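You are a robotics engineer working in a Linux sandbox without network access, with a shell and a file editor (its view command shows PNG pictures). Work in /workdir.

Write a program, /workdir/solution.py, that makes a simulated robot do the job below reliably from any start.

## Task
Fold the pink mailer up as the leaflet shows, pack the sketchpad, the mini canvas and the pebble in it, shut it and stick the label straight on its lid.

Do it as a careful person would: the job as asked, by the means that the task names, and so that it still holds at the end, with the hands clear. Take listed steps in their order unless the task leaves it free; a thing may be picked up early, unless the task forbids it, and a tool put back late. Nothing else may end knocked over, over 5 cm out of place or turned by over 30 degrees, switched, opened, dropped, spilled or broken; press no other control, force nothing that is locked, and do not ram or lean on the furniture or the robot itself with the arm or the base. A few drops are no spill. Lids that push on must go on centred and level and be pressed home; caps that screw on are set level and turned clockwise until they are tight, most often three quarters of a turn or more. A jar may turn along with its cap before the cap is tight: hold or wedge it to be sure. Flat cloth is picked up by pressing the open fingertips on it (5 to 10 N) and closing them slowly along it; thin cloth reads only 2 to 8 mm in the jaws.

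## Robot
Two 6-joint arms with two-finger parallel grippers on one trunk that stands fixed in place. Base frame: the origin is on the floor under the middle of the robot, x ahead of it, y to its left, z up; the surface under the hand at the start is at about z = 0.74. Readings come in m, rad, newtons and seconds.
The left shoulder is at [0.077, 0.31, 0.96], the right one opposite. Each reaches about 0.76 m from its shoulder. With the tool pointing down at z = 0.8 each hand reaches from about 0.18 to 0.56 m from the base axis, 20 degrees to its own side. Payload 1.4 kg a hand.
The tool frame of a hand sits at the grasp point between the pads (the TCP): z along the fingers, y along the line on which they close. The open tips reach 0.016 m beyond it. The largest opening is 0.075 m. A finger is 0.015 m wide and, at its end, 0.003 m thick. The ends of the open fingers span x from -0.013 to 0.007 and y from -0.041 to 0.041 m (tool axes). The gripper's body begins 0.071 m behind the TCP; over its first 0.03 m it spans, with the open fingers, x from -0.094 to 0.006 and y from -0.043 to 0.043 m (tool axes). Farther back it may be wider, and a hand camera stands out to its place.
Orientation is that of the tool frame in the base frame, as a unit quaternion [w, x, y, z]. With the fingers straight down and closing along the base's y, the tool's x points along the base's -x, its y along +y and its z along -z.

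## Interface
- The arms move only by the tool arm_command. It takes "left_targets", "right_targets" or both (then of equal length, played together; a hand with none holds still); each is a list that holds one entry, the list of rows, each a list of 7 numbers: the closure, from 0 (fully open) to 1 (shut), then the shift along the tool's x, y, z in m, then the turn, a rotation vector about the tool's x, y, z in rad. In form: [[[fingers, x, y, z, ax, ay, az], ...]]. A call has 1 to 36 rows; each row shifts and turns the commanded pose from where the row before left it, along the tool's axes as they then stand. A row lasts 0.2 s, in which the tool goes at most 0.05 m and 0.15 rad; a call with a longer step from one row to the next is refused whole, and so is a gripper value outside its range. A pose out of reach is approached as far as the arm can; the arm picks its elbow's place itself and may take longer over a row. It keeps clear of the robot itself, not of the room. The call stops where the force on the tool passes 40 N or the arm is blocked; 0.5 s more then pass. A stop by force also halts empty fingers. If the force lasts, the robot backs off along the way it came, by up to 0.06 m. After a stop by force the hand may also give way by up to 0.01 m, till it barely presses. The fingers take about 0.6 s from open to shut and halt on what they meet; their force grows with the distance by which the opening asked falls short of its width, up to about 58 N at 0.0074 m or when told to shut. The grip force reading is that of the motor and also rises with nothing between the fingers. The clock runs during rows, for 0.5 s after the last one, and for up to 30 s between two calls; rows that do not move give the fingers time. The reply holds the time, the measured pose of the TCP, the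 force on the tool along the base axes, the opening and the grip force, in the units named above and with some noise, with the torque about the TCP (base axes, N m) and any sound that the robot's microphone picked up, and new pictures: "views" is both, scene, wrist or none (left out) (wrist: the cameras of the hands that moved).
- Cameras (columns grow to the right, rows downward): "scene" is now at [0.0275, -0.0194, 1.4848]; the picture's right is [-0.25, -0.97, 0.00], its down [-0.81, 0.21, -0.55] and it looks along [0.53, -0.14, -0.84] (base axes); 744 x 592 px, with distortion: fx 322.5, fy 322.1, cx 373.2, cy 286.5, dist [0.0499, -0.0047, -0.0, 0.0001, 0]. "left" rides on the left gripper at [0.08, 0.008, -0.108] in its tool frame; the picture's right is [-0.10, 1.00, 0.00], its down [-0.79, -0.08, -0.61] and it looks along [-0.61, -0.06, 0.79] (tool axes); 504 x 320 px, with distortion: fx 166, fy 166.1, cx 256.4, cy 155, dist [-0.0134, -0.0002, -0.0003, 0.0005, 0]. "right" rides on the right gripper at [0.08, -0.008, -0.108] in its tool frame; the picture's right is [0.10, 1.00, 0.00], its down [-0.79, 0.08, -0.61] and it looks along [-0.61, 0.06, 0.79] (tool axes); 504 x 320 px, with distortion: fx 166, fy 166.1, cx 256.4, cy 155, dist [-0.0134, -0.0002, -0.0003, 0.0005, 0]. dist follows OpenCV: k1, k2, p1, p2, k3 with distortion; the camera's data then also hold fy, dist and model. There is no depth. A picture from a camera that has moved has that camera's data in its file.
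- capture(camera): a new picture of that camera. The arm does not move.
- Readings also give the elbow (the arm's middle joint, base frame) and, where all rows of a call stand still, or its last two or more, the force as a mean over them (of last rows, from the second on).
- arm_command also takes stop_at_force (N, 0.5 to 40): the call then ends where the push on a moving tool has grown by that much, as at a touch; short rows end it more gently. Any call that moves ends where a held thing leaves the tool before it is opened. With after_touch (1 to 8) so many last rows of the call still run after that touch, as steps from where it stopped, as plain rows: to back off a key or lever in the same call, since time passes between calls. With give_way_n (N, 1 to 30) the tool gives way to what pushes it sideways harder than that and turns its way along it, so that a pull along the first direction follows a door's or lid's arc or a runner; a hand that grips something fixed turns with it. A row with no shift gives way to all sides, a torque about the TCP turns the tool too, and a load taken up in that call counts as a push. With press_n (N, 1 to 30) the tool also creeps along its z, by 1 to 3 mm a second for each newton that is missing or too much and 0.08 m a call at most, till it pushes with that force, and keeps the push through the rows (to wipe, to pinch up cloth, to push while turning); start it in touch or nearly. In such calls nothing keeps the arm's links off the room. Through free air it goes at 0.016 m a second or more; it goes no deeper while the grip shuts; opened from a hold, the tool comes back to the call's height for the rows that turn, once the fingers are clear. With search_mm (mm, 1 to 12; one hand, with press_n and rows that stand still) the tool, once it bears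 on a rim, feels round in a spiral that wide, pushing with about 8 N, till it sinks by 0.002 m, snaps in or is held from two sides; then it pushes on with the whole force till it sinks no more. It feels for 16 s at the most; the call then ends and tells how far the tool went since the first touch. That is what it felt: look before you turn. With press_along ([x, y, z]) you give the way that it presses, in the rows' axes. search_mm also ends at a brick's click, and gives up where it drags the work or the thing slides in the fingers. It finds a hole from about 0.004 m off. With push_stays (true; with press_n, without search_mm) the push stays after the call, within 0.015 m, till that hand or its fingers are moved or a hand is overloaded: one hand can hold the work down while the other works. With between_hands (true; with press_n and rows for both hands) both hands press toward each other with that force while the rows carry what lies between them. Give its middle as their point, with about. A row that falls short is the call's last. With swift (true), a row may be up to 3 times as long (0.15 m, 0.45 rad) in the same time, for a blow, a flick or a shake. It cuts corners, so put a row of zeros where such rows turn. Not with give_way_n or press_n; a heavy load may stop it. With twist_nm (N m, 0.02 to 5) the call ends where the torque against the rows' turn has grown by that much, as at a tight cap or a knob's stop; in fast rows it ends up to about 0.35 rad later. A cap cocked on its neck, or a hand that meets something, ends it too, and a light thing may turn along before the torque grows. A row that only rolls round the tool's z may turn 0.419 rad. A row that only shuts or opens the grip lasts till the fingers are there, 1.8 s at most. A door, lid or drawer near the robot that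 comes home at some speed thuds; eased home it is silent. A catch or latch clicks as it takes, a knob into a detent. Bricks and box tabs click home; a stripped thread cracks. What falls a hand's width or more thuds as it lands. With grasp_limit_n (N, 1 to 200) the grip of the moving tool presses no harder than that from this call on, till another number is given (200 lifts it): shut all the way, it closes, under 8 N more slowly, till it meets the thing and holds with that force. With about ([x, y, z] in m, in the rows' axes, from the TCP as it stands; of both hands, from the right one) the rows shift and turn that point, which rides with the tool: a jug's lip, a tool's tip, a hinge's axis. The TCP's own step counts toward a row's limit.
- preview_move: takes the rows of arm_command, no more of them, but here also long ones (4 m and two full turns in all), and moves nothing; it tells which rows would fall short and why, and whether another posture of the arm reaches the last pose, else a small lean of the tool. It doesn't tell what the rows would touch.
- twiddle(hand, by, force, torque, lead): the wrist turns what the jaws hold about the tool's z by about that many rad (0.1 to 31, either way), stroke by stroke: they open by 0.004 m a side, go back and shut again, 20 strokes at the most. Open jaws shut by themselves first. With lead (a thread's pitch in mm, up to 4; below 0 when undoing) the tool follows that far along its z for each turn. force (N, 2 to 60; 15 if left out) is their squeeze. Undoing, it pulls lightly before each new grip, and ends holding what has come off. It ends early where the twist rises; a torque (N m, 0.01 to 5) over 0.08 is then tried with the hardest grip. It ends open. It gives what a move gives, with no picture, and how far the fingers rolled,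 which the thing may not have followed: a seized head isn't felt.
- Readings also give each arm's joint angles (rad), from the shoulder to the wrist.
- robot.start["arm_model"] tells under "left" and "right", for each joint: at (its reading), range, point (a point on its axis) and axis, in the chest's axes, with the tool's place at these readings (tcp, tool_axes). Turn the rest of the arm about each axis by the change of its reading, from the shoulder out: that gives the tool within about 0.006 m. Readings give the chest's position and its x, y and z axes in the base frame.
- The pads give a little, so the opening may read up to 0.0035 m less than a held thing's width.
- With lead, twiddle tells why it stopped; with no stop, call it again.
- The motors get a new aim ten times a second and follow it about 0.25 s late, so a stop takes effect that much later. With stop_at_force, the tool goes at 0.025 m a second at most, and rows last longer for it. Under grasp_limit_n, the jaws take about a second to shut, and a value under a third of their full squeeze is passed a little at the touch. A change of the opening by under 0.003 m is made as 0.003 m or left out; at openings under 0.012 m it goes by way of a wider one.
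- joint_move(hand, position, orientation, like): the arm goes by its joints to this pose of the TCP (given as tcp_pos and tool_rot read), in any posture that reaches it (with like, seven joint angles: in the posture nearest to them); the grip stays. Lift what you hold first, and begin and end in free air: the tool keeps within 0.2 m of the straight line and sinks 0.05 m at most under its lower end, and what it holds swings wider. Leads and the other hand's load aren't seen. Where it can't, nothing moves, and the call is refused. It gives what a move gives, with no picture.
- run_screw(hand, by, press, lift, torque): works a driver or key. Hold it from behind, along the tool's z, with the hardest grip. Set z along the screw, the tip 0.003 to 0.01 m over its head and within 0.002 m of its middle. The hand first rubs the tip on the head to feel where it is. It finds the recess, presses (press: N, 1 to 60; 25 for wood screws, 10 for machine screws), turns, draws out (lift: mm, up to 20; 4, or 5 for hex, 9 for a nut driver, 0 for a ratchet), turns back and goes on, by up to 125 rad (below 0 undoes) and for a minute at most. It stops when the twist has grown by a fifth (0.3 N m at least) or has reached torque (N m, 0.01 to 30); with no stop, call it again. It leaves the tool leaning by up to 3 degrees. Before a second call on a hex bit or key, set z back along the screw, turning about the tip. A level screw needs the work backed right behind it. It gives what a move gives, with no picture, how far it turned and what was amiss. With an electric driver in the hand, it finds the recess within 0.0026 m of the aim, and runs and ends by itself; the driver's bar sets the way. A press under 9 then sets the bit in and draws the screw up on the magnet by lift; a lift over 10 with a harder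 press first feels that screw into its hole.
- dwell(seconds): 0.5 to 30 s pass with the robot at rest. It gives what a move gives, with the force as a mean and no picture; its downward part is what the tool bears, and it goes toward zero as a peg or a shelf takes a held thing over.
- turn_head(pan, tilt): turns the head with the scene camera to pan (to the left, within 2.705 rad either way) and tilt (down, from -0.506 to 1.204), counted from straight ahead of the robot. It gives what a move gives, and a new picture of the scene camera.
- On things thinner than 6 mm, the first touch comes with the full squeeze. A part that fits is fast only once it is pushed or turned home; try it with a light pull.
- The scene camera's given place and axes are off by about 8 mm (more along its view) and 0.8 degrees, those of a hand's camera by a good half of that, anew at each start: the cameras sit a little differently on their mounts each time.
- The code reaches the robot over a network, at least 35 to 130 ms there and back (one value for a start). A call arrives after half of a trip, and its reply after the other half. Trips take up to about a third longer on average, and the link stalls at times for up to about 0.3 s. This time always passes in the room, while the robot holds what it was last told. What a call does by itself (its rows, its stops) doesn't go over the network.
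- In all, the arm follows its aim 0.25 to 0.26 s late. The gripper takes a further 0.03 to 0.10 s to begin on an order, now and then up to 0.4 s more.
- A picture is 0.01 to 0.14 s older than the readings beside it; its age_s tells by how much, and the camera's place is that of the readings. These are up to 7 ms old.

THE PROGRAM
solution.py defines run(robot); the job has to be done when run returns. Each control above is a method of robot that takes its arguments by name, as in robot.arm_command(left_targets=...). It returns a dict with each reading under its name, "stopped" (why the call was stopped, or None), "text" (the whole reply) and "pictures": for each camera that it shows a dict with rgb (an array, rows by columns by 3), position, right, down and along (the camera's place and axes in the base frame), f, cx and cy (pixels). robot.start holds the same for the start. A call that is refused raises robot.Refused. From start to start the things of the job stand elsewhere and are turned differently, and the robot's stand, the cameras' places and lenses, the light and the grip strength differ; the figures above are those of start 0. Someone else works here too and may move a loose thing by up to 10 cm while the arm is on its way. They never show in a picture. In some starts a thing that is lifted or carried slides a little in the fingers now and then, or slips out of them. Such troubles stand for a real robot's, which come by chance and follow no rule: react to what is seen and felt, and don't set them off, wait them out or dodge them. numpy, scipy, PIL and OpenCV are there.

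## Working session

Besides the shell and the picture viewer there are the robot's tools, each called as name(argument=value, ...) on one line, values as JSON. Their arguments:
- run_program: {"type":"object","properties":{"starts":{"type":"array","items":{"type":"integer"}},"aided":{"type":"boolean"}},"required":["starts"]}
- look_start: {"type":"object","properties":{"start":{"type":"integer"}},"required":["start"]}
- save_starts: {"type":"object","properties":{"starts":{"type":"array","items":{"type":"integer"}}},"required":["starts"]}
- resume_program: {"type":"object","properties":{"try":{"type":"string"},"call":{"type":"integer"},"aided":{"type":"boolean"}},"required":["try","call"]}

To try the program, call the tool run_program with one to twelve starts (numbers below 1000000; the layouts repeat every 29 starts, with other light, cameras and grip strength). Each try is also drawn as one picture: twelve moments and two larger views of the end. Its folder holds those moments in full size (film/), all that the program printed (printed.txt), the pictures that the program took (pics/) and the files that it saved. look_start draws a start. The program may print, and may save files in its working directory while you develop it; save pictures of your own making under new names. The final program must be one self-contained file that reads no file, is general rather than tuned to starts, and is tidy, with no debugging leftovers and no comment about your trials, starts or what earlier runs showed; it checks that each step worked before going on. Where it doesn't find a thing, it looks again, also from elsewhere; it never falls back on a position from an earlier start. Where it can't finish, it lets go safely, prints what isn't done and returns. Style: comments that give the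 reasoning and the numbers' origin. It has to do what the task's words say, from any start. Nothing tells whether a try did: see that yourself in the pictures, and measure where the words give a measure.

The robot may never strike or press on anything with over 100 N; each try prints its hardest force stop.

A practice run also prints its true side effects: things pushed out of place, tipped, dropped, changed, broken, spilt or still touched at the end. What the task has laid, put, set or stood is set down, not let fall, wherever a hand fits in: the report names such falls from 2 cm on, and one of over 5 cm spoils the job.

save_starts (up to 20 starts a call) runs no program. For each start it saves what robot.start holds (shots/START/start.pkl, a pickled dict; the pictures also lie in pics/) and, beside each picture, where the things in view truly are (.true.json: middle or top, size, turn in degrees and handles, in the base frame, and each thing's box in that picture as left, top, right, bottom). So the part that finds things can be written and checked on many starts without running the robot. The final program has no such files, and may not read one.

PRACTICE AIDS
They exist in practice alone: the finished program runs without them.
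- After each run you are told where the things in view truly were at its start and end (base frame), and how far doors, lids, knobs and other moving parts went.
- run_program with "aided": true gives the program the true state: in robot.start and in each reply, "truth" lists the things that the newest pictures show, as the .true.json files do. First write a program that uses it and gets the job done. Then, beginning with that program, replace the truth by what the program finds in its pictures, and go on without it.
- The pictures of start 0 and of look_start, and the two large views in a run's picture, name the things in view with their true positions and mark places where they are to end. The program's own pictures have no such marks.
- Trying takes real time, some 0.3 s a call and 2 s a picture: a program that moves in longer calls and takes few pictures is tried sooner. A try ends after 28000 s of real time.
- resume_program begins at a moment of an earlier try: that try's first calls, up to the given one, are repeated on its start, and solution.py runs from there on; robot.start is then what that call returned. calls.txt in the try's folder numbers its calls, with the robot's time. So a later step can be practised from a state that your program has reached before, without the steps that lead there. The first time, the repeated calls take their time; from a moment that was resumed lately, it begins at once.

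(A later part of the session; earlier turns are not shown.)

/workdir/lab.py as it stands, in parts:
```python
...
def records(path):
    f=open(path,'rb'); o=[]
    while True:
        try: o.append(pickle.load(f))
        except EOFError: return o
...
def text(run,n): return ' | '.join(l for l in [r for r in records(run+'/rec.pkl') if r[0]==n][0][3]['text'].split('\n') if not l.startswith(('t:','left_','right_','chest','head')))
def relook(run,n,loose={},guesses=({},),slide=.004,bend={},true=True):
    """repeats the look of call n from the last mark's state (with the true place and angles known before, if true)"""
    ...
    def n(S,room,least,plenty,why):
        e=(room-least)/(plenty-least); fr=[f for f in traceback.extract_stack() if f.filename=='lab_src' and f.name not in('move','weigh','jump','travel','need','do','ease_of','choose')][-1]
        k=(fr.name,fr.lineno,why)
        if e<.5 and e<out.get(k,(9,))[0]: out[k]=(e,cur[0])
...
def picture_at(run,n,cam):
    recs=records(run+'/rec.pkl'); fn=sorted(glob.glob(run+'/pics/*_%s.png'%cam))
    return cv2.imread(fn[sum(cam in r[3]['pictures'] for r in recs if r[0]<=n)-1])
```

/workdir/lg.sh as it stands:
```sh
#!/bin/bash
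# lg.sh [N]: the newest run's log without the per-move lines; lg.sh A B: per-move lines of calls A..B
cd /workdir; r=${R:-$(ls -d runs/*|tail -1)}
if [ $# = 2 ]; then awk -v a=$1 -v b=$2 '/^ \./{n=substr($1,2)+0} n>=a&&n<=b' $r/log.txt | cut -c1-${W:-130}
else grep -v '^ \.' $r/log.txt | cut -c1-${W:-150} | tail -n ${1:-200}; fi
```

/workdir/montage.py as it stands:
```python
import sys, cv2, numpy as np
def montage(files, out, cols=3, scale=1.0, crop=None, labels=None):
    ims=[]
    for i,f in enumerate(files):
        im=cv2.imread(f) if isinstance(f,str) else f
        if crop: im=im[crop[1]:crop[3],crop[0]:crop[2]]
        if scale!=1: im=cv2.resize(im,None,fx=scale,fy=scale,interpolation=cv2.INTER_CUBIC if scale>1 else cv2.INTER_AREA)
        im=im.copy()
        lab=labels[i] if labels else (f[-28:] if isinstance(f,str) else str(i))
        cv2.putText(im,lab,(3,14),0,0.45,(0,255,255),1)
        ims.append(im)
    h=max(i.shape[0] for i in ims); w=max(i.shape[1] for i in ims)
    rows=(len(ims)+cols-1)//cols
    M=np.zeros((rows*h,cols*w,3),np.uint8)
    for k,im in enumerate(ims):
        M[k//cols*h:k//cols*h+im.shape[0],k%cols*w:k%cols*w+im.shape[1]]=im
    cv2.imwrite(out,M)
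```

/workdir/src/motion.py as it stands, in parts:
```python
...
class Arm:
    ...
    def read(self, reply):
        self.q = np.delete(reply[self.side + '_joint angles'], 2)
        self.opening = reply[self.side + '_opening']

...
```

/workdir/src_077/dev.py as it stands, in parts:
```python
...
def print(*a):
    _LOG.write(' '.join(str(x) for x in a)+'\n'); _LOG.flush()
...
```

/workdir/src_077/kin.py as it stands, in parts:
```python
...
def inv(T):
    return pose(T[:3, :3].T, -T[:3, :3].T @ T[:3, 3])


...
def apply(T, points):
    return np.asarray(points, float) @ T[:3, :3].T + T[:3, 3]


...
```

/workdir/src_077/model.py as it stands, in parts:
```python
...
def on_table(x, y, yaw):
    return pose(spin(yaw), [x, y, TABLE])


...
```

```bash
cd /workdir && cat > t15.py <<'E'
from lab import *
def backs(run,a,b):
    o=[];tr={}
    for k,_,_,d in records(run+'/rec.pkl'):
        ts={t['name']:t for t in d.get('truth') or []}; tr.update(ts)
        if a<=k<=b and d['pictures']:
            m=tr['pink mailer']; M=on_table(*m['centre'][:2],m['yaw']); s=''
            for n in('right back ear','left back ear'):
                if 'pink mailer '+n in ts:
                    p=apply(inv(M),ts['pink mailer '+n]['centre']); s+=' %s%.1f/%.1f'%(n[0],p[1]*1000,p[2]*1000)
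            if 'pink mailer back wall' in ts: s+=' B%.0f'%ts['pink mailer back wall']['now']
            o.append('%d:%s'%(k,s))
    return ' | '.join(o)
for s,a,b in((12,178,216),(3,158,183),(10,178,203),(6,196,223),(2,169,193),(0,166,205),(1,190,213),(19,180,240),(17,190,228)):
    print(s,backs(f'runs/079_start{s}',a,b))
E
python3 t15.py
```

```text
12 181: l32.0/32.0 B90 | 183: r32.1/32.0 l33.2/32.0 | 187: r40.5/37.0 | 192: r37.7/36.0 l38.7/36.0 | 200: r40.5/37.0 | 203: r41.9/37.0 | 208: r39.8/37.0 l38.7/37.0 | 216: r43.2/39.0 l44.6/39.0
3 161: l32.7/31.0 B91 | 163: r32.2/31.0 l31.6/31.0 | 167: r39.7/37.0 | 172: r39.2/36.0 l38.7/36.0 | 180: r38.3/36.0 | 183: r39.7/37.0
10 181: l32.3/32.0 B90 | 183: r32.9/32.0 l32.8/32.0 | 187: r40.1/36.0 | 192: r37.8/36.0 l38.2/36.0 | 200: r38.7/36.0 | 203: r40.1/37.0
6 199: l31.8/31.0 B92 | 201: r31.4/31.0 l32.0/31.0 | 205: r40.0/37.0 | 211: r39.3/36.0 l39.6/36.0 | 219: r39.9/36.0 | 223: r42.1/38.0
2 172: l32.2/31.0 B92 | 174: r31.6/31.0 l32.2/31.0 | 178: r37.2/34.0 | 183: r35.2/34.0 l36.0/34.0 | 193: l35.6/33.0 B86
0 169: l30.9/31.0 B92 | 171: r31.0/31.0 l31.3/31.0 | 175: r37.4/36.0 | 180: r36.7/35.0 l38.4/35.0 | 188: r37.4/35.0 | 191: r38.1/36.0 | 195: r36.7/36.0 l38.4/36.0 | 203: r37.4/36.0
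1 192: l32.6/31.0 B91 | 194: r32.2/31.0 l31.2/31.0 | 198: r35.6/35.0 | 203: r36.8/35.0 l35.1/35.0 | 213: l33.6/33.0 B86
19 183: l31.7/31.0 B92 | 185: r31.3/31.0 l30.9/31.0 | 189: r38.9/36.0 | 194: r37.7/35.0 l38.0/35.0 | 202: r39.1/36.0 | 205: r39.1/36.0 | 209: r37.0/35.0 l37.3/35.0 | 217: r38.4/35.0 | 220: r37.7/35.0 | 224: r37.6/35.0 l37.3/35.0 | 232: r37.0/35.0 | 235: r37.0/35.0 | 239: r36.2/35.0 l35.9/35.0
17 194: l32.5/31.0 B92 | 196: r31.3/31.0 l31.7/31.0 | 200: r37.9/35.0 | 205: r36.5/35.0 l37.3/35.0 | 213: r36.5/35.0 | 216: r35.6/35.0 | 220: r35.6/34.0 l36.8/34.0 | 228: l34.7/33.0 B86
```

```bash
cd /workdir && cat > t15.py <<'E'
from lab import *
for s,n,z in((12,187,37),(3,167,37),(10,187,36),(6,205,37),(2,178,34),(0,175,36),(1,198,35),(19,189,36),(17,200,35),(17,216,35),(19,235,35)):
    run=f'runs/079_start{s}'
    print(s,'true back ~%.0f'%np.interp(z,(31,32,33,34,35,36,37,39),(92,89.5,87,85,83,81,79,75)),end=' ')
    G=relook(run,n,{'front':4,'back':6,'lid':1,('outer',-1):6,('top',-1):4,('inner',-1):6},[{}],bend={'front':90,'back':89,'lid':-1.3})
    print(open('/tmp/lab/log.txt').read().split('\n')[-2][:120])
E
python3 t15.py | tr -d '\n' | sed 's/\([0-9]* true\)/\n\1/g'; echo; sed -n '/^def sight/,$p' src/sight.py
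```

```text
12 true back ~79 look187 l  300/62 dm[0 -2 0] d[0 -2 0] h[0 -0 -0]0.3 front=92(92) back=77 lid=-2 Lo=29(29) Lt=42(42) Li=15(15)   0.2 s
def sight(G, arm, slide=.004, loose=None, guesses=({},), picture=None):
    """One step of a Kalman filter: a picture of the mailer corrects the robot's errors, the place and the angles.

    slide is how far the mailer may have moved since the last one. Returns whether the model could be laid on it.
    """
    if G.rehearsing:
        return True
    if FAKE: return True  #dev
    view, carrier, mount = picture or take_picture(G, arm, G.box.place)
    J, noise = np.zeros((9, len(DOUBT))), np.zeros(len(DOUBT))
    J[6:, 30:], noise[30:] = np.eye(3), (slide, slide, 400 * slide)
    if arm:
        k = 12 * G.arms.index(arm)
        J[:6, k:k + 6] = np.kron(np.eye(2), carrier[:3, :3].T) @ arm.sensitivity()
        J[:6, k + 6:k + 12], noise[k + 6:k + 12] = np.eye(6), WANDER
    else:
        J[:6, 24:30] = np.eye(6)
    G.doubt = G.doubt + np.diag(noise ** 2)
    best = None
    for widen in (0, 4):
        doubt = G.doubt + np.diag((widen * noise) ** 2)
        root = np.linalg.cholesky(J @ doubt @ J.T)
        fit, angles = fit_mailer(G.box, view, carrier, mount, root, loose or {}, guesses)
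        if best is None or fit.hits - fit.misses > best[0].hits - best[0].misses + 10:
            best = fit, angles, doubt, root
        if fit.hits > 4 * fit.misses:
            break
    fit, angles, doubt, root = best
    good = fit.hits > max(50, 2 * fit.misses)
    if good:
        gain = doubt @ J.T @ np.linalg.inv(root.T)
        change = gain @ fit.change[:9]
        G.doubt = doubt - gain @ (np.eye(9) - fit.doubt[:9, :9]) @ gain.T
        G.left.correct(change[:12])
        G.right.correct(change[12:24])
        G.head_error = G.head_error @ nudge(change[24:30])
        G.box.place = G.box.place + change[30:]
        G.box.bend(dict(zip(NAMES, angles)))
    trace_look(G, arm, view, fit, loose or {}, good, root @ fit.change[:9])  #dev
    return good


def look(G, arm, slide=.004, loose=None, guesses=({},)):
    if not sight(G, arm, slide, loose, guesses):
        raise Trouble('the mailer is not as it was thought to be')


def check(G, arm, slide=.004):
    """Looks how the last move has left the creases; a rehearsal takes it that they are as they should be."""
    box = G.box
    box.bend(box.guesses[0])
    look(G, arm, slide, box.loose, box.guesses)
    box.expect({})Traceback (most recent call last):
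  File "/workdir/t15.py", line 6, in <module>
    print(open('/tmp/lab/log.txt').read().split('\n')[-2][:120])
          ~~~~~~~~~~~~~~~~~~~~~~~~~~~~~~~~~~~~~~~~~~~^^^^
IndexError: list index out of range
```

```bash
cd /workdir && sed -i '$d' t15.py && python3 t15.py | tr -d '\n' | sed 's/\([0-9]* true\)/\n\1/g' | sed 's/ dm.*front/ front/; s/ Lo.*//'; echo; for s in 11 15 4; do echo "--- $s"; grep -v '^ \.' runs/079_start$s/log.txt | awk '/== locking the left side/{n++} n==1' | awk '/== looking round/{exit} 1' | tail -12 | cut -c1-135; done
```

```text
12 true back ~79 look187 l  300/62 front=92(92) back=77 lid=-2
3 true back ~79 look167 l  263/66 front=93(92) back=77 lid=-2
10 true back ~81 look187 l  268/61 front=93(92) back=78 lid=-2
6 true back ~79 look205 l  279/62 front=93(92) back=76 lid=-2
2 true back ~85 look178 l  247/75 front=94(92) back=83 lid=-1
0 true back ~81 look175 l  242/65 front=93(92) back=80 lid=-2
1 true back ~83 look198 l  251/59 front=93(92) back=82 lid=-2
19 true back ~81 look189 l  271/67 front=92(91) back=78 lid=-2
17 true back ~83 look200 l  313/73 front=92(92) back=82 lid=-2
17 true back ~83 look216 l  207/50 front=90(89) back=83 lid=-1
19 true back ~83 look235 l  235/34 front=90(89) back=83 lid=-1
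--- 11
look184 r  228/10 dm[-2 -1 0] d[0 1 0] h[0 -0 -0]0.0 back=-2(-0) Rbe=88(89)
stroke back=59 dm[3 1 -0] 
look190 r  157/42 dm[-4 -3 -0] d[-1 -2 -0] h[-0 0 0]0.1 back=18(20) Rbe=88(89)
stroke back=79 dm[4 3 0] 
look195 r  156/31 dm[-4 -3 -0] d[-0 0 0] h[0 0 -0]0.2 back=31(32) Rbe=88(89)
stroke back=84 dm[6 3 -2] 
> hold_ear L -1 -33 
look202 l  174/59 dm[-1 -1 0] d[6 1 -1] h[1 -1 0]0.1 front=33 back=84(84) lid=0 Lbe=87(87) Lo=21(20)
> capture R 1 6 ease 0.70 the other arm 
look207 r  218/27 dm[2 4 0] d[3 -10 8] h[1 1 2]0.6 front=32(32) back=89(91) Rfe=87(86) Rbe=88
one Lbe=76 Li=10 Lo=5 Lt=53 Rfe=99 front=48 dm[8 -13 8] 
locking the left side: the finger has slipped off the front ear
--- 15
> hold_base L -0.015 -0.025 (-12 -33) ease 1.00 out of reach 
> raise_wall R 1 1 32 -28 1 ease 0.29 the other arm 
look185 r  220/25 dm[-4 -5 1] d[0 -0 -0] h[0 -0 -0]0.1 back=-1(-0) Rbe=88(89)
stroke back=60 dm[4 5 -1] 
look191 r  168/37 dm[-5 -6 1] d[-1 -1 -0] h[-1 0 0]0.1 back=19(20) Rbe=88(89)
stroke back=80 dm[5 5 -1] 
look196 r  146/41 dm[-5 -6 0] d[0 -0 -0] h[0 -0 -0]0.1 back=32(32) Rbe=88(89)
stroke back=84 dm[6 6 -1] 
> hold_ear L -1 -43 ease 0.05 out of reach 
look203 l  214/58 dm[-2 -4 1] d[3 1 -0] h[3 0 2]0.4 front=38 back=84(84) lid=0 Lbe=84(86) Lo=20(19)
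> capture R 1 6 ease 0.57 the other arm 
locking the left side: out of reach
--- 4
look186 r  135/47 dm[0 -3 0] d[1 -2 -0] h[-1 0 0]0.0 back=19(20) Rbe=85(87)
stroke back=78 dm[-0 3 -0] 
look191 r  138/39 dm[0 -2 -0] d[0 0 -0] h[-0 -0 0]0.1 back=31(32) Rbe=85(87)
stroke Rbe=90 back=88 dm[2 2 -1] 
> hold_ear L -1 -33 ease 0.39 other things 
look198 l  173/58 dm[-4 0 -1] d[-3 3 -2] h[3 -0 4]0.7 front=36 back=87 lid=1 Lbe=85(87) Lo=26
> capture R 1 6 ease 0.59 the other arm 
look203 r  216/35 dm[-1 5 0] d[3 -2 4] h[-1 1 -1]0.4 front=35(35) back=88(91) Rfe=85(86) Rbe=85
one Li=10 Lt=51 Rfe=94 dm[2 -8 2] 
> roll_side L -1 -19 36 16 ease -0.16 other things SLACK
look209 l BAD 184/100 dm[-2 7 -3] d[-6 -1 3] h[-1 -4 -4]0.9 front=90(92) back=90 lid=1 Lo=26(25) Lt=47(51) Li=15(10) Rfe=85(95)
locking the left side: the mailer is not as it was thought to be
```

```bash
cd /workdir && R=runs/079_start11 ./lg.sh 199 209; R=runs/079_start11 ./lg.sh 241 245;  R=runs/079_start11 ./lg.sh 140 172 | grep -v '^ \.'; R=runs/079_start15 W=200 ./lg.sh 200 207; python3 -c "
from lab import *
print(text('runs/079_start15',207)[:400]); print(text('runs/079_start15',206)[:400])
cv2.imwrite('m1.png',np.hstack([cv2.imread('runs/079_start11/look207.jpg'),cv2.resize(picture_at('runs/079_start11',209,'right'),None,fx=1.5,fy=1.5)]))"
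```

```text
 .199 r [88 20 37] e [-2 -2 0] [0 1 -0] F [-2 2 1] g2.0/54 
stroke back=84 dm[6 3 -2] 
> hold_ear L -1 -33 
 .201 l [-94 -17 96] e [-2 -1 -1] [-0 -0 1] F [-0 -2 0] g32.0/0 
look202 l  174/59 dm[-1 -1 0] d[6 1 -1] h[1 -1 0]0.1 front=33 back=84(84) lid=0 Lbe=87(87) Lo=21(20)
 .203 l [-87 28 43] e [3 1 2] [0 -0 -1] F [1 -1 1] g2.0/54 
 .204 l [-85 16 36] e [5 -6 1] [-1 -1 -0] F [1 2 12] g2.0/54 
> capture R 1 6 ease 0.70 the other arm 
 .205 r [89 -22 129] e [-3 -3 1] [0 1 -0] F [0 -0 -2] g32.0/0 
 .206 r [90 -107 95] e [-2 -3 1] [-0 -0 -0] F [-1 -0 0] g66.0/0 
look207 r  218/27 dm[2 4 0] d[3 -10 8] h[1 1 2]0.6 front=32(32) back=89(91) Rfe=87(86) Rbe=88
 .208 r [101 -52 59] e [10 -19 -2] [-3 -2 -0] F [1 -5 7] g66.4/2 
one Lbe=76 Li=10 Lo=5 Lt=53 Rfe=99 front=48 dm[8 -13 8] 
locking the left side: the finger has slipped off the front ear
== looking round | call 209 t 481 real 596 [393 -128 -124]
 .241 r [91 -21 131] e [-1 -2 3] [-0 1 0] F [1 -0 -0] g32.0/0 
 .242 r [95 -106 93] e [2 -2 -2] [-0 -0 -0] F [0 -0 1] g66.0/0 
look243 r  242/28 dm[0 1 -0] d[4 -1 3] h[-0 1 0]0.2 front=33(34) back=90(92) Lbe=80(87) Rfe=86(86) Rbe=87
 .244 r [94 -52 63] e [3 -19 2] [-4 -1 -0] F [0 -4 12] g66.4/1 
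one Lbe=87 Li=10 Lt=53 Rfe=91 dm[3 -0 1] 
locking the left side: the finger has slipped off the front ear
== looking round | call 245 t 575 real 700 [393 -123 -109]
look143 r  220/19 dm[-1 -2 0] d[-3 1 -0] h[-0 -0 0]0.0 back=-1(-0) Rbe=88(89)
look148 r  218/21 dm[-2 -1 -0] d[1 2 1] h[-0 -0 -0]0.1 back=-1(-0) Rbe=88(89)
> raise_wall R 1 -1 -20 25 0 ease 0.75 the strokes are too short 
look150 r  260/28 dm[-2 -1 -0] d[-0 0 -0] h[-0 -0 -0]0.1 front=-1(0) Rfe=87(86)
stroke front=44 dm[2 2 0] 
look156 r  238/36 dm[-2 -2 -0] d[0 -1 -0] h[-0 0 -0]0.0 front=14(14) Rfe=87(87)
stroke front=59 dm[-0 4 0] 
look161 r  260/30 dm[-0 -4 -0] d[-1 1 -0] h[-0 -0 -0]0.0 front=23(22) Rfe=87(87)
stroke front=67 dm[-1 4 0] 
look166 r  275/33 dm[-1 -3 -0] d[-2 1 0] h[-0 -0 -0]0.0 front=29(28) Rfe=87(87)
stroke front=72 dm[0 3 0] 
look172 r  304/26 dm[-1 -4 -0] d[-1 -0 0] h[-0 -0 0]0.0 front=33(32) Rfe=87(87)
== locking the left side | call 172 t 398 real 477 [441 -136 -106]
> bring_there (0.38 -0.12 -130) ease 0.08 the table's edge 
> drag R 1 1 -8 (0.38 -0.12 -130) ease 0.54 the table's edge 
 .200 r [89 21 39] e [-1 -1 2] [0 0 1] F [0 -0 7] g2.1/60 stops so far: 1
stroke back=84 dm[6 6 -1] 
> hold_ear L -1 -43 ease 0.05 out of reach 
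 .202 l [-92 -24 89] e [2 1 1] [0 -0 -0] F [1 -2 0] g31.7/0 stops so far: 1
look203 l  214/58 dm[-2 -4 1] d[3 1 -0] h[3 0 2]0.4 front=38 back=84(84) lid=0 Lbe=84(86) Lo=20(19)
 .204 l [-92 11 25] e [-1 -16 -17] [-3 0 0] F [1 -1 0] g2.1/60 stops so far: 1
 .205 l [-87 -6 4] e [4 -27 -32] [-6 -1 -0] F [-0 3 8] g2.1/60 stops so far: 1
> capture R 1 6 ease 0.57 the other arm 
 .206 r [92 -18 130] e [0 1 2] [0 0 0] F [-1 1 0] g32.1/0 stops so far: 1
 .207 r [100 -58 107] e [0 0 0] [0 0 0] F [-1 -0 0] g65.5/0 stops so far: 1
locking the left side: out of reach
== looking round | call 207 t 502 real 628 [364 -257 -148]
right hand out of reach, approached as far as the arm can: row 11 (row 11: the arm would meet the robot's body; short by 0.002 m and 0.105 rad) | right joints allow a turn about the tool's z of: [2.094, 0.0] | stops so far: 1
right joints allow a turn about the tool's z of: [0.873, -3.491] | stops so far: 1
```

View /workdir/m1.png

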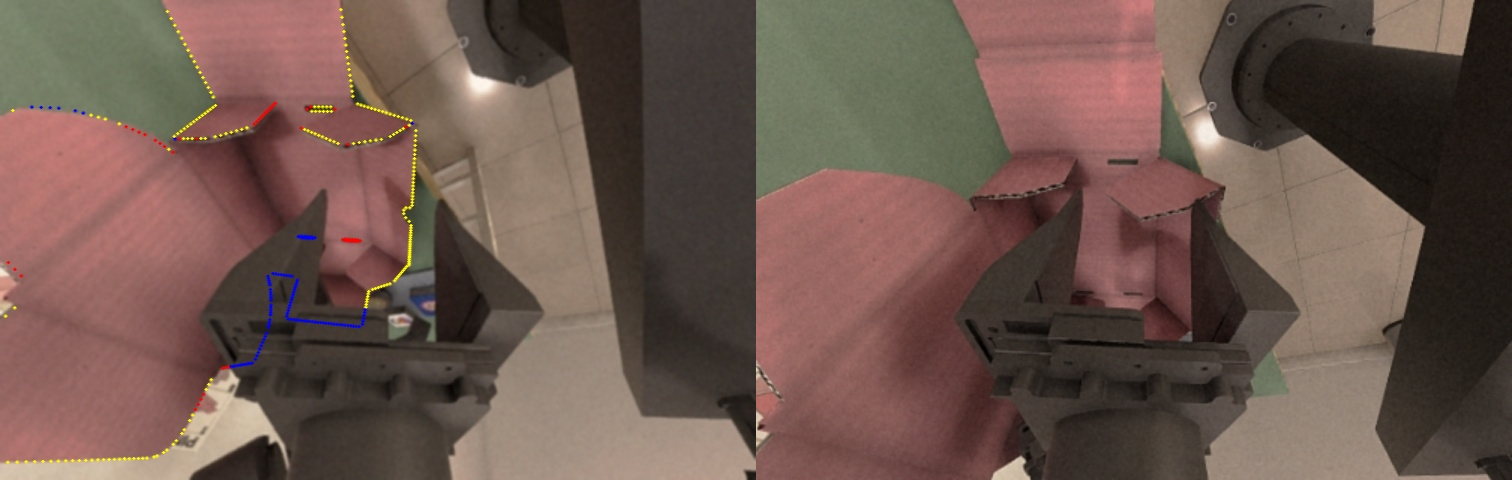

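```bash
cd /workdir && for s in 1 4 17 19; do echo "--- $s"; grep -v '^ \.' runs/079_start$s/log.txt | awk '/== packing/{n++} n>=1' | grep -v '^look' | cut -c1-150 | sed 's/ | call / /; s/ real [0-9]*//' | awk '/== looking round/{k++} k<2' | tail -16; done
```

```text
--- 1
> pack L pebble 180 17 
find 293 pebble 0.65 [396 2 758] -0 err[-3 -102]-11
== packing the pebble 293 t 689 [383 -108 -125]
> lie_there ((6.12e-17 1 0 0.4) (-1 6.12e-17 0 0.15) (0 0 1 0.758) (0 0 0 1)) 
> bring 180 35 ((6.12e-17 1 0 0.4) (-1 6.12e-17 0 0.15) (0 0 1 0.758) (0 0 0 1)) ease 0.53 the mailer 
find 295 pebble 0.52 [458 -62 752] -0 err[59 -166]-11
== packing the pebble 295 t 691 [383 -108 -125]
> lie_there ((6.12e-17 1 0 0.4) (-1 6.12e-17 0 0.15) (0 0 1 0.758) (0 0 0 1)) 
> bring 212 48 ((6.12e-17 1 0 0.4) (-1 6.12e-17 0 0.15) (0 0 1 0.758) (0 0 0 1)) ease -0.32 the mailer SLACK
find 297 pebble 0.46 [527 -164 752] 0 err[128 -268]-11
== packing the pebble 297 t 694 [383 -108 -125]
> lie_there ((6.12e-17 1 0 0.4) (-1 6.12e-17 0 0.15) (0 0 1 0.758) (0 0 0 1)) 
> bring 160 48 ((6.12e-17 1 0 0.4) (-1 6.12e-17 0 0.15) (0 0 1 0.758) (0 0 0 1)) ease -0.14 out of reach SLACK
find 299 pebble 0.56 [508 -247 752] 0 err[109 -351]-11
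== packing the pebble 299 t 702 [383 -108 -125]
not done: stuck at packing the pebble
--- 4
== packing the sketchpad 313 t 704 [424 -144 -90]
> bring_there (0.425 -0.11 -134) ease 0.35 the table's edge 
> carry R 1 -30 (0.425 -0.11 -134) ease 0.35 the table's edge 
> lie_there ((6.12e-17 1 0 0.43) (-1 6.12e-17 0 0.24) (0 0 1 0.756) (0 0 0 1)) 
> bring 180 20 ((6.12e-17 1 0 0.43) (-1 6.12e-17 0 0.24) (0 0 1 0.756) (0 0 0 1)) ease -0.14 out of reach SLACK
find 322 sketchpad 1.11 [677 225 762] 29 err[1 0]0
packing the sketchpad: the sketchpad is not in the jaws
== looking round 325 t 738 [420 -113 -133]
> overview R 0.373 -0.234 -20 
== packing the sketchpad 332 t 752 [424 -114 -133]
> lie_there ((6.12e-17 1 0 0.43) (-1 6.12e-17 0 0.24) (0 0 1 0.756) (0 0 0 1)) 
> bring 180 20 ((6.12e-17 1 0 0.43) (-1 6.12e-17 0 0.24) (0 0 1 0.756) (0 0 0 1)) ease -0.14 out of reach SLACK
find 335 sketchpad 1.10 [678 224 762] 29 err[2 -1]0
packing the sketchpad: the sketchpad is not in the jaws
--- 17
== packing the pebble 306 t 684 [363 -140 -152]
> pack L pebble 180 17 
find 308 pebble 0.60 [419 -51 758] -0 err[-13 -78]-11
== packing the pebble 308 t 690 [363 -140 -152]
> lie_there ((6.12e-17 1 0 0.34) (-1 6.12e-17 0 0.18) (0 0 1 0.752) (0 0 0 1)) 
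> bring 340 -20 ((6.12e-17 1 0 0.34) (-1 6.12e-17 0 0.18) (0 0 1 0.752) (0 0 0 1)) ease 0.49 other things 
find 310 pebble 1.43 [439 24 752] -0 err[7 -3]-11
== packing the pebble 310 t 696 [363 -140 -152]
> pack L pebble 180 17 
find 312 pebble 0.69 [416 -49 758] -0 err[-16 -76]-11
== packing the pebble 312 t 702 [363 -140 -152]
> lie_there ((6.12e-17 1 0 0.34) (-1 6.12e-17 0 0.18) (0 0 1 0.752) (0 0 0 1)) 
> bring 340 -20 ((6.12e-17 1 0 0.34) (-1 6.12e-17 0 0.18) (0 0 1 0.752) (0 0 0 1)) ease 0.46 other things 
find 314 pebble 1.33 [438 24 752] -0 err[6 -3]-11
== packing the pebble 314 t 708 [363 -140 -152]
not done: stuck at packing the pebble
--- 19
> pack L pebble 260 25 ease 0.27 the mailer 
find 327 pebble 0.97 [474 -121 752] 0 err[47 -129]-14
== packing the pebble 327 t 758 [383 -144 -161]
> lie_there ((0.5 0.866 0 0.43) (-0.866 0.5 0 0.18) (0 0 1 0.752) (0 0 0 1)) ease 0.95 out of reach 
> bring 200 35 ((0.5 0.866 0 0.43) (-0.866 0.5 0 0.18) (0 0 1 0.752) (0 0 0 1)) ease 0.22 the mailer 
find 329 pebble 0.77 [466 -133 752] 0 err[39 -141]-14
packing the pebble: the pebble is not in the jaws
== looking round 332 t 771 [383 -144 -161]
> overview R 0.331 -0.271 -20 
== packing the pebble 339 t 785 [382 -149 -161]
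> lie_there ((6.12e-17 1 0 0.43) (-1 6.12e-17 0 0.18) (0 0 1 0.752) (0 0 0 1)) ease 0.80 out of reach 
> bring 200 35 ((6.12e-17 1 0 0.43) (-1 6.12e-17 0 0.18) (0 0 1 0.752) (0 0 0 1)) ease 0.16 the mailer 
find 342 pebble 0.92 [455 -200 752] 0 err[28 -208]-14
== packing the pebble 342 t 796 [382 -149 -161]
> lie_there ((6.12e-17 1 0 0.43) (-1 6.12e-17 0 0.18) (0 0 1 0.752) (0 0 0 1)) ease 0.80 out of reach 
packing the pebble: no room to bring: a joint ends
```

```bash
cd /workdir && cat src/pack.py
```

```text
# ----------------------------------------------------------------------------------------------------------- packing

# Where each thing goes. Two columns leave room for the fingers beside the things, and for the wings and the tuck flap
# along the walls. The farther back a thing lies, the more the hand has to pitch away from the upright lid, and the
# farther before its middle (off) it is gripped.
Berth = collections.namedtuple('Berth', 'X Y pitches off')
BERTHS = {'sketchpad': Berth(-.034, .006, (30, 36), 0), 'mini canvas': Berth(.033, .028, (35,), .008),
          'pebble': Berth(.033, -.023, (17, 25), 0)}
SQUEEZE = 15                     # holds the heaviest of them, and marks none


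def at_goods(top, name, pitch, off, up, gap=0, **pace):
    """The waypoint for a grip across a thing's width, with the fingertips just clear of what it lies on."""
    return way(top, [0, -off, .0035 + .005 * sin(abs(pitch)) - KINDS[name].height + up], FRONT, (0, -pitch), gap=gap, **pace)


def symmetry(name):
    """By how many degrees a thing can be turned and offer the same grip; a round one offers one wherever it is tried."""
    kind = KINDS[name]
    return 20 if kind.round else 90 if kind.width == kind.depth else 180


def relocate(G, arm, name):
    """Looks for a thing from the hand above it. Returns whether it still lies where it lay: someone may have moved it."""
    if G.rehearsing:
        return True
    if FAKE: return True  #dev
    view, before = take_picture(G, arm)[0], G.desk.things[name]
    top = find(view, name, before, .12)
    if top is None:
        search(G, name)
        return False
    top[2, 3] = G.desk.level(top[:3, 3]) + KINDS[name].height
    top = refine(view, KINDS[name], top)
    turn = wrap(heading_of(top) - heading_of(before), symmetry(name))
    G.desk.note(name, on_table(*top[:2, 3], heading_of(before) + turn) @ pose(p=(top[2, 3] - TABLE) * UP))
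    return length(top[:3, 3] - before[:3, 3]) < .025 and abs(turn) < 12


def search(G, name):
    """Looks for a lost thing with the head camera. One that is nowhere on the table may have fallen into the box."""
    for arm in G.arms:
        G.park(arm)
    for towards in (G.desk.board[:2, 3], (.4, 0), G.box.place):
        if find_on_table(G, take_picture(G, None, towards)[0], name):
            return
    x, y, _ = G.box.place
    G.do(overview, [(G.left, x - dx, y + dy, lean) for dy in (.03, .08) for dx in (.03, .06) for lean in (0, 20)])
    if find(take_picture(G, G.left)[0], name, G.box.frame @ pose(p=(CARD + KINDS[name].height) * UP), .07) is None:
        raise Trouble(f'the {name} is not to be seen')
    G.desk.forget(name)


def pick(G, arm, name, turn, pitch, off):
    """Picks a thing up, unless it turns out to have been moved. Returns whether it did."""
    def W(*height_and_jaws, **pace):
        return at_goods(G.desk.things[name] @ pose(spin(turn)), name, pitch, off, *height_and_jaws, **pace)

    G.jump(arm, W(.06, OPEN, wait=1))
    if not relocate(G, arm, name):
        return False
    G.desk.heed(but=(name, 'board'))
    G.need(hand_gap(W(0).tcp, OPEN, G.box.points()), .003, .02, 'the mailer')
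    G.move(arm, W(.022, OPEN, speed=.08, wait=1))
    G.move(arm, G.trimmed(arm, W(0, OPEN, speed=.04)))
    G.clasp(arm, 0, SQUEEZE)
    if holds_goods(G, arm):
        arm.load, arm.put_back = .045, lambda: set_down(G, arm, W, jump=True)
        G.move(arm, W(.03, speed=.1), W(.11))
    if not holds_goods(G, arm):
        raise Trouble(f'the {name} is not in the jaws')
    return True


def holds_goods(G, arm):
    return G.rehearsing or .04 < arm.opening < .069 or FAKE


def set_down(G, arm, W, jump=False):
    """Lowers what the hand holds till it is borne, and lets go. W makes the waypoints, from their height and the jaws' gap."""
    if jump:
        G.jump(arm, W(.075, wait=1))
    G.move(arm, G.trimmed(arm, W(.03, speed=.07, wait=1)))
    if not G.rehearsing and arm.lag[2] > .012:
        raise Trouble('the thing has caught on the way down')
    G.move(arm, G.trimmed(arm, W(0, speed=.04)), W(0, push=downward(2), wait=1))
    if not holds_goods(G, arm):
        raise Trouble('the thing has slipped from the jaws')
    gap = min(OPEN, (.052 if G.rehearsing or FAKE else arm.opening) + .009)
    G.clasp(arm, gap)
    arm.load = 0
    G.move(arm, W(.03, gap, speed=.08), W(.11, gap))


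def stow(G, arm, name, pitch):
    X, Y, _, off = BERTHS[name]

    def W(*height_and_jaws, **pace):
        return at_goods(G.box.frame @ pose(p=[X, Y, CARD + KINDS[name].height]), name, pitch, off, *height_and_jaws, **pace)

    G.jump(arm, W(.095, wait=1))
    sight(G, arm, .002, {'lid': 4})
    G.move(arm, W(.075, wait=1))
    set_down(G, arm, W)
    G.desk.forget(name)
    trace_packed(G, arm, name)  #dev


def pack(G, arm, name, turn, pitch):
    if pick(G, arm, name, turn, pitch, BERTHS[name].off):
        stow(G, arm, name, pitch)


def pack_as_it_lies(G, name):
    G.do(pack, [(G.left, name, turn, pitch) for pitch in BERTHS[name].pitches for turn in range(0, 360, symmetry(name))])


def fetch(G, name):
    """Takes a thing that offers no grip fit for its berth in any way that it can, and lays it down where it does."""
    height, others = KINDS[name].height, [cloud for key, cloud in G.desk.clouds.items() if key not in (name, 'board')]
    tree = cKDTree(np.vstack([*others, G.box.points()])[:, :2])

    def lie_there(G, top):
        rim = apply(top, [(*polar(.05, a), 0) for a in range(0, 360, 45)])
        G.need(min(map(G.desk.margin, rim)), 0, .02, "the table's edge")
        G.need(tree.query(top[:2, 3])[0] * (len(set(map(G.desk.level, rim))) == 1), .055, .075, 'other things')
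        G.desk.note(name, top)
        pack_as_it_lies(G, name)

    def bring(G, turn, pitch, top):
        if pick(G, G.left, name, turn, pitch, 0):
            set_down(G, G.left, functools.partial(at_goods, top, name, pitch, 0), jump=True)
            G.desk.note(name, top)

    spots = sorted(itertools.product(np.arange(.34, .55, .03), np.arange(0, .45, .03)), key=lambda spot: math.dist(spot, (.42, .22)))
    goal, = G.choose(lie_there, [(on_table(*spot, heading) @ pose(p=(G.desk.level((*spot, 0)) - TABLE + height) * UP),)
                                 for spot in spots for heading in (-90, -120, -60)])
    # Jaws that close askew by up to 25 degrees still pass the thing, and turn it square.
    grips = list(itertools.product(range(0, 360, symmetry(name)), (0, -12, 12, -25, 25), (20, 0, 35, 48, -20)))
    G.do(bring, [(turn + skew, pitch, goal) for turn, skew, pitch in grips], [abs(skew) / 20 + abs(pitch) / 100 for _, skew, pitch in grips])


def room_to_pack(G):
    for name in GOODS:
        G.do(stow, [(G.left, name, pitch) for pitch in BERTHS[name].pitches[:1]])


def pack_goods(G, name):
    if not G.ease_of(room_to_pack, floor=.3):
        make_room(G, (.385, -.11, -125), room_to_pack)
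    if G.ease_of(pack_as_it_lies, name, floor=.15):
        pack_as_it_lies(G, name)
    else:
        fetch(G, name)
```

```bash
cd /workdir && sed -n 1,150p src/desk.py; grep -n 'pebble' runs/079_start{1,2,19}/log.txt | cut -c1-120 | grep -v 'lie_there\|==' | head -16
```

```text
# ---------------------------------------------------------------------------------------------- the table's top

BOARD = .006                     # the grey board under the feeder and the three things
LIGHT, WARM = (0, 1, 0), (1, -.5, -.5)       # measures: weights for the logs of red, green and blue, whose differences don't depend on the light

# Each thing's size, and the contrasts that tell it: (measure, zone, zone with less of it, by about how much). The rim is
# the band inside its outline, the ring the band outside, and the heart its middle, where each of them bears a picture.
Kind = collections.namedtuple('Kind', 'width depth height round contrasts')
KINDS = {'sketchpad': Kind(.052, .073, .016, False, [(WARM, 'ring', 'rim', .3), (WARM, 'heart', 'rim', .55)]),
         'mini canvas': Kind(.05, .05, .016, False, [(LIGHT, 'rim', 'ring', .45), (WARM, 'heart', 'rim', .2), (LIGHT, 'rim', 'heart', .2)]),
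         'pebble': Kind(.052, .052, .012, True, [(LIGHT, 'ring', 'rim', .2), (WARM, 'rim', 'ring', .11), (WARM, 'heart', 'rim', .14)]),
         'label': Kind(.06, .085, 0, False, [(LIGHT, 'rim', 'ring', .65), (LIGHT, 'heart', 'ring', .65)])}
GOODS = ('sketchpad', 'mini canvas', 'pebble')
LABEL_HEIGHT = .081              # on its feeder


def block(width, depth, low, high, centre=(0, 0), step=.012):
    """Points on an upright block's top and sides."""
    outline = rectangle(width, depth) + centre
    sides = [np.c_[around(outline, step), np.full(len(around(outline, step)), z)] for z in np.arange(low, high, 2 * step)]
    return np.vstack([spread_over(outline, step) + high * UP, *sides])


# In the label's frame, whose Y points into the feeder: the feeder's body and the lip over which the label stands out.
FEEDER = np.vstack([block(.12, .11, -.075, -.002, (0, .045)), block(.1, .009, -.004, -.002, (0, -.014))])


class Desk:
    """The table's outline, and what stands on it besides the mailer, as clouds of points to keep clear of."""

    def __init__(self):
        self.outline, self.board, self.things, self.clouds, self.points = None, None, {}, {}, np.zeros((0, 3))

    def heed(self, but=()):
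        self.points = np.vstack([np.zeros((0, 3))] + [cloud for name, cloud in self.clouds.items() if name not in but])

    def put(self, name, cloud):
        self.clouds = {**self.clouds, name: np.reshape(cloud, (-1, 3))}
        self.heed()

    def note(self, name, top):
        """Takes in the pose of a thing's top."""
        kind = KINDS[name]
        self.things = {**self.things, name: top}
        if name == 'label':
            self.put('feeder', apply(top, FEEDER))
        self.put(name, apply(top, block(kind.width, kind.depth, -kind.height, 0, step=.008)))

    def forget(self, name):
        self.things = {key: top for key, top in self.things.items() if key != name}
        self.put(name, [])

    def margin(self, point):
        """How far a point lies within the table's outline."""
        return cv2.pointPolygonTest(self.outline, (float(point[0]), float(point[1])), True)

    def level(self, point):
        on_board = self.board is None or (abs(apply(inv(self.board), point)[:2]) < (.08, .18)).all()
        return TABLE + BOARD * on_board


def zones(kind, turn, cell=.003, band=.007):
    """Kernels that take the mean over each zone of a thing that is turned by so many degrees."""
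    grid = square_grid(math.hypot(kind.width, kind.depth) / 2 + 2 * band, cell)
    radius, (x, y) = np.linalg.norm(grid, axis=2), np.moveaxis(abs(grid @ spin(turn)[:2, :2]), 2, 0)
    depth = kind.width / 2 - radius if kind.round else np.minimum(kind.width / 2 - x, kind.depth / 2 - y)
    masks = {'rim': band / 2 - abs(depth - band / 2), 'ring': band / 2 - abs(depth + band / 2), 'heart': .017 - radius}
    masks = {zone: np.clip(mask / cell + .5, 0, 1).astype(np.float32) for zone, mask in masks.items()}
    return {zone: mask / mask.sum() for zone, mask in masks.items()}


def match(view, kind, frame, reach, turn):
    """The pose in the frame's XY plane, within that reach and turn of the frame, where a thing's contrasts are strongest.

    Also returns the weakest of them there, as a share of its usual size.
    """
    grid, uv = view.chart(frame, reach + .07, .003)
    logs = np.log(view.sample(view.rgb, uv) + 10)
    allowed = (np.linalg.norm(grid, axis=2) <= reach) & view.holds(uv)
    best = -np.inf, frame, 0
    for angle in [0] if kind.round else np.arange(-turn, turn + 1, 7.5):
        kernel = zones(kind, angle)
        shares = np.array([cv2.filter2D(logs @ np.float32(measure), -1, kernel[more] - kernel[less]) / usual
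                           for measure, more, less, usual in kind.contrasts])
        score = np.where(allowed, shares.min(axis=0) + .3 * shares[0], -np.inf)
        at = np.unravel_index(score.argmax(), score.shape)
        if score[at] > best[0]:
            best = score[at], frame @ pose(spin(angle), [*grid[at], 0]), shares.min(axis=0)[at]
    return best[1:]


def refine(view, kind, top, rise=1e-6, tilt=1e-6):
    """Lays the outline of a thing's top on its edges. Its known size also tells its height and tilt, within those spreads."""
    outline = [polar(kind.width / 2, a) for a in range(0, 360, 10)] if kind.round else rectangle(kind.width, kind.depth)
    corners = np.pad(around(np.array(outline), .003), ((0, 0), (0, 1)))
    along = np.roll(corners, -1, axis=0) - corners
    place = corners + along / 2
    # Where a side of the thing shows, the edge of its top is no border against what lies around.
    keep = (cross(along.T, UP).T * (apply(inv(top), view.pose[:3, 3]) - place)).sum(axis=1) * kind.height <= 0
    place, along = place[keep], along[keep]

    def image(change, step=0):
        return view.pixels(apply(inv(view.pose) @ top @ nudge(change), place + step))

    measure, more, *_ = kind.contrasts[0]
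    picture, still = view.rgb @ np.float32(measure) * (1 if more == 'rim' else -1), np.zeros(6)
    change, _ = snap(view, picture, image, -normals(image(still, along) - image(still)),
                     np.array([.01, .01, rise, tilt, tilt, 1e-6 if kind.round else .15]), (5, 4, 3, 2, 2))
    return top @ nudge(change)


def find(view, name, frame, reach, turn=90, **spreads):
    """The pose of a thing's top, within that reach and turn of the frame and about in its plane; None if it isn't there."""
    top, share = match(view, KINDS[name], frame, reach, turn)
    top = refine(view, KINDS[name], top, **spreads)
    trace_find(view, name, top, share)  #dev
    return top if share > .45 else None


def table_chart(view, cell=.005):
    """The grid over all of the table that is within the arms' reach, and where its points show in the picture."""
    middle = np.array([.5, -.1])
    grid, uv = view.chart(pose(p=[*middle, TABLE]), .8, cell)
    return grid + middle, uv


def shadow(view, angle, frame, cell):
    """The mailer's silhouette as the camera sees it against the table: polygons of points, in cells from its origin."""
    eye = view.pose[:3, 3]
    for T, outline in zip(frame @ panel_poses(angle.values()), OUTLINES):
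        P = outline @ T[:3, :2].T + T[:3, 3]
        yield ((eye + (P - eye) * ((TABLE - eye[2]) / (P[:, 2:] - eye[2])) - frame[:3, 3])[:, :2] / cell)


def locate(G, view, turn):
    """Searches the whole table for the mailer, in each of the shapes that it may have and turned by up to so many degrees.

    Returns the guesses at its shape, the likeliest first.
    """
    grid, uv = table_chart(view)
    box, hue, results = G.box, view.sample(view.hue, uv), []
    evidence = (np.where(hue > PINK, 1, np.where(hue < GREEN, -1, -.3)) * view.holds(uv)).astype(np.float32)
    for (k, guess), heading in itertools.product(enumerate(box.guesses), box.place[2] + np.arange(-turn, turn + 1, 4)):
        kernel = np.zeros((129, 129), np.float32)
        for polygon in shadow(view, {**box.angle, **guess}, on_table(*box.place[:2], heading), .005):
            cv2.fillPoly(kernel, [np.round(16 * (polygon + 64)).astype(np.int32)], 1, shift=4)
        # The card has to fill its silhouette, and also end there. A smaller shape loses by the pink that it leaves out.
        score = cv2.filter2D(evidence, -1, 2 * kernel - cv2.dilate(kernel, np.ones((7, 7))), borderType=cv2.BORDER_CONSTANT)
runs/079_start1/log.txt:15:find 12 pebble 1.06 [396 103 758] -0 err[-3 -1]-11
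runs/079_start1/log.txt:334:> pack L pebble 180 17 
runs/079_start1/log.txt:336:find 285 pebble 0.65 [402 1 758] -0 err[3 -103]-11
runs/079_start1/log.txt:338:> pack L pebble 260 17 ease 0.21 the mailer 
runs/079_start1/log.txt:340:find 287 pebble 0.83 [402 109 752] -0 err[3 5]-11
runs/079_start1/log.txt:342:> pack L pebble 180 17 
runs/079_start1/log.txt:344:find 289 pebble 0.69 [399 2 758] -0 err[0 -102]-11
runs/079_start1/log.txt:346:> pack L pebble 260 17 ease 0.15 the mailer 
runs/079_start1/log.txt:348:find 291 pebble 0.86 [401 108 752] 0 err[2 4]-11
runs/079_start1/log.txt:350:> pack L pebble 180 17 
runs/079_start1/log.txt:352:find 293 pebble 0.65 [396 2 758] -0 err[-3 -102]-11
runs/079_start1/log.txt:357:find 295 pebble 0.52 [458 -62 752] -0 err[59 -166]-11
runs/079_start1/log.txt:362:find 297 pebble 0.46 [527 -164 752] 0 err[128 -268]-11
runs/079_start1/log.txt:367:find 299 pebble 0.56 [508 -247 752] 0 err[109 -351]-11
runs/079_start1/log.txt:370:not done: stuck at packing the pebble
runs/079_start2/log.txt:15:find 12 pebble 1.26 [357 84 758] 0 err[-3 -1]17
```

```bash
cd /workdir && python3 -c "
from lab import *
ims=[cv2.resize(picture_at('runs/079_start%d'%s,n,'left'),None,fx=1.3,fy=1.3) for s,n in((1,291),(17,308),(19,327),(4,322))]
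cv2.imwrite('m1.png',np.vstack([np.hstack(ims[:2]),np.hstack(ims[2:])]))"
```

```text
(no output)
```

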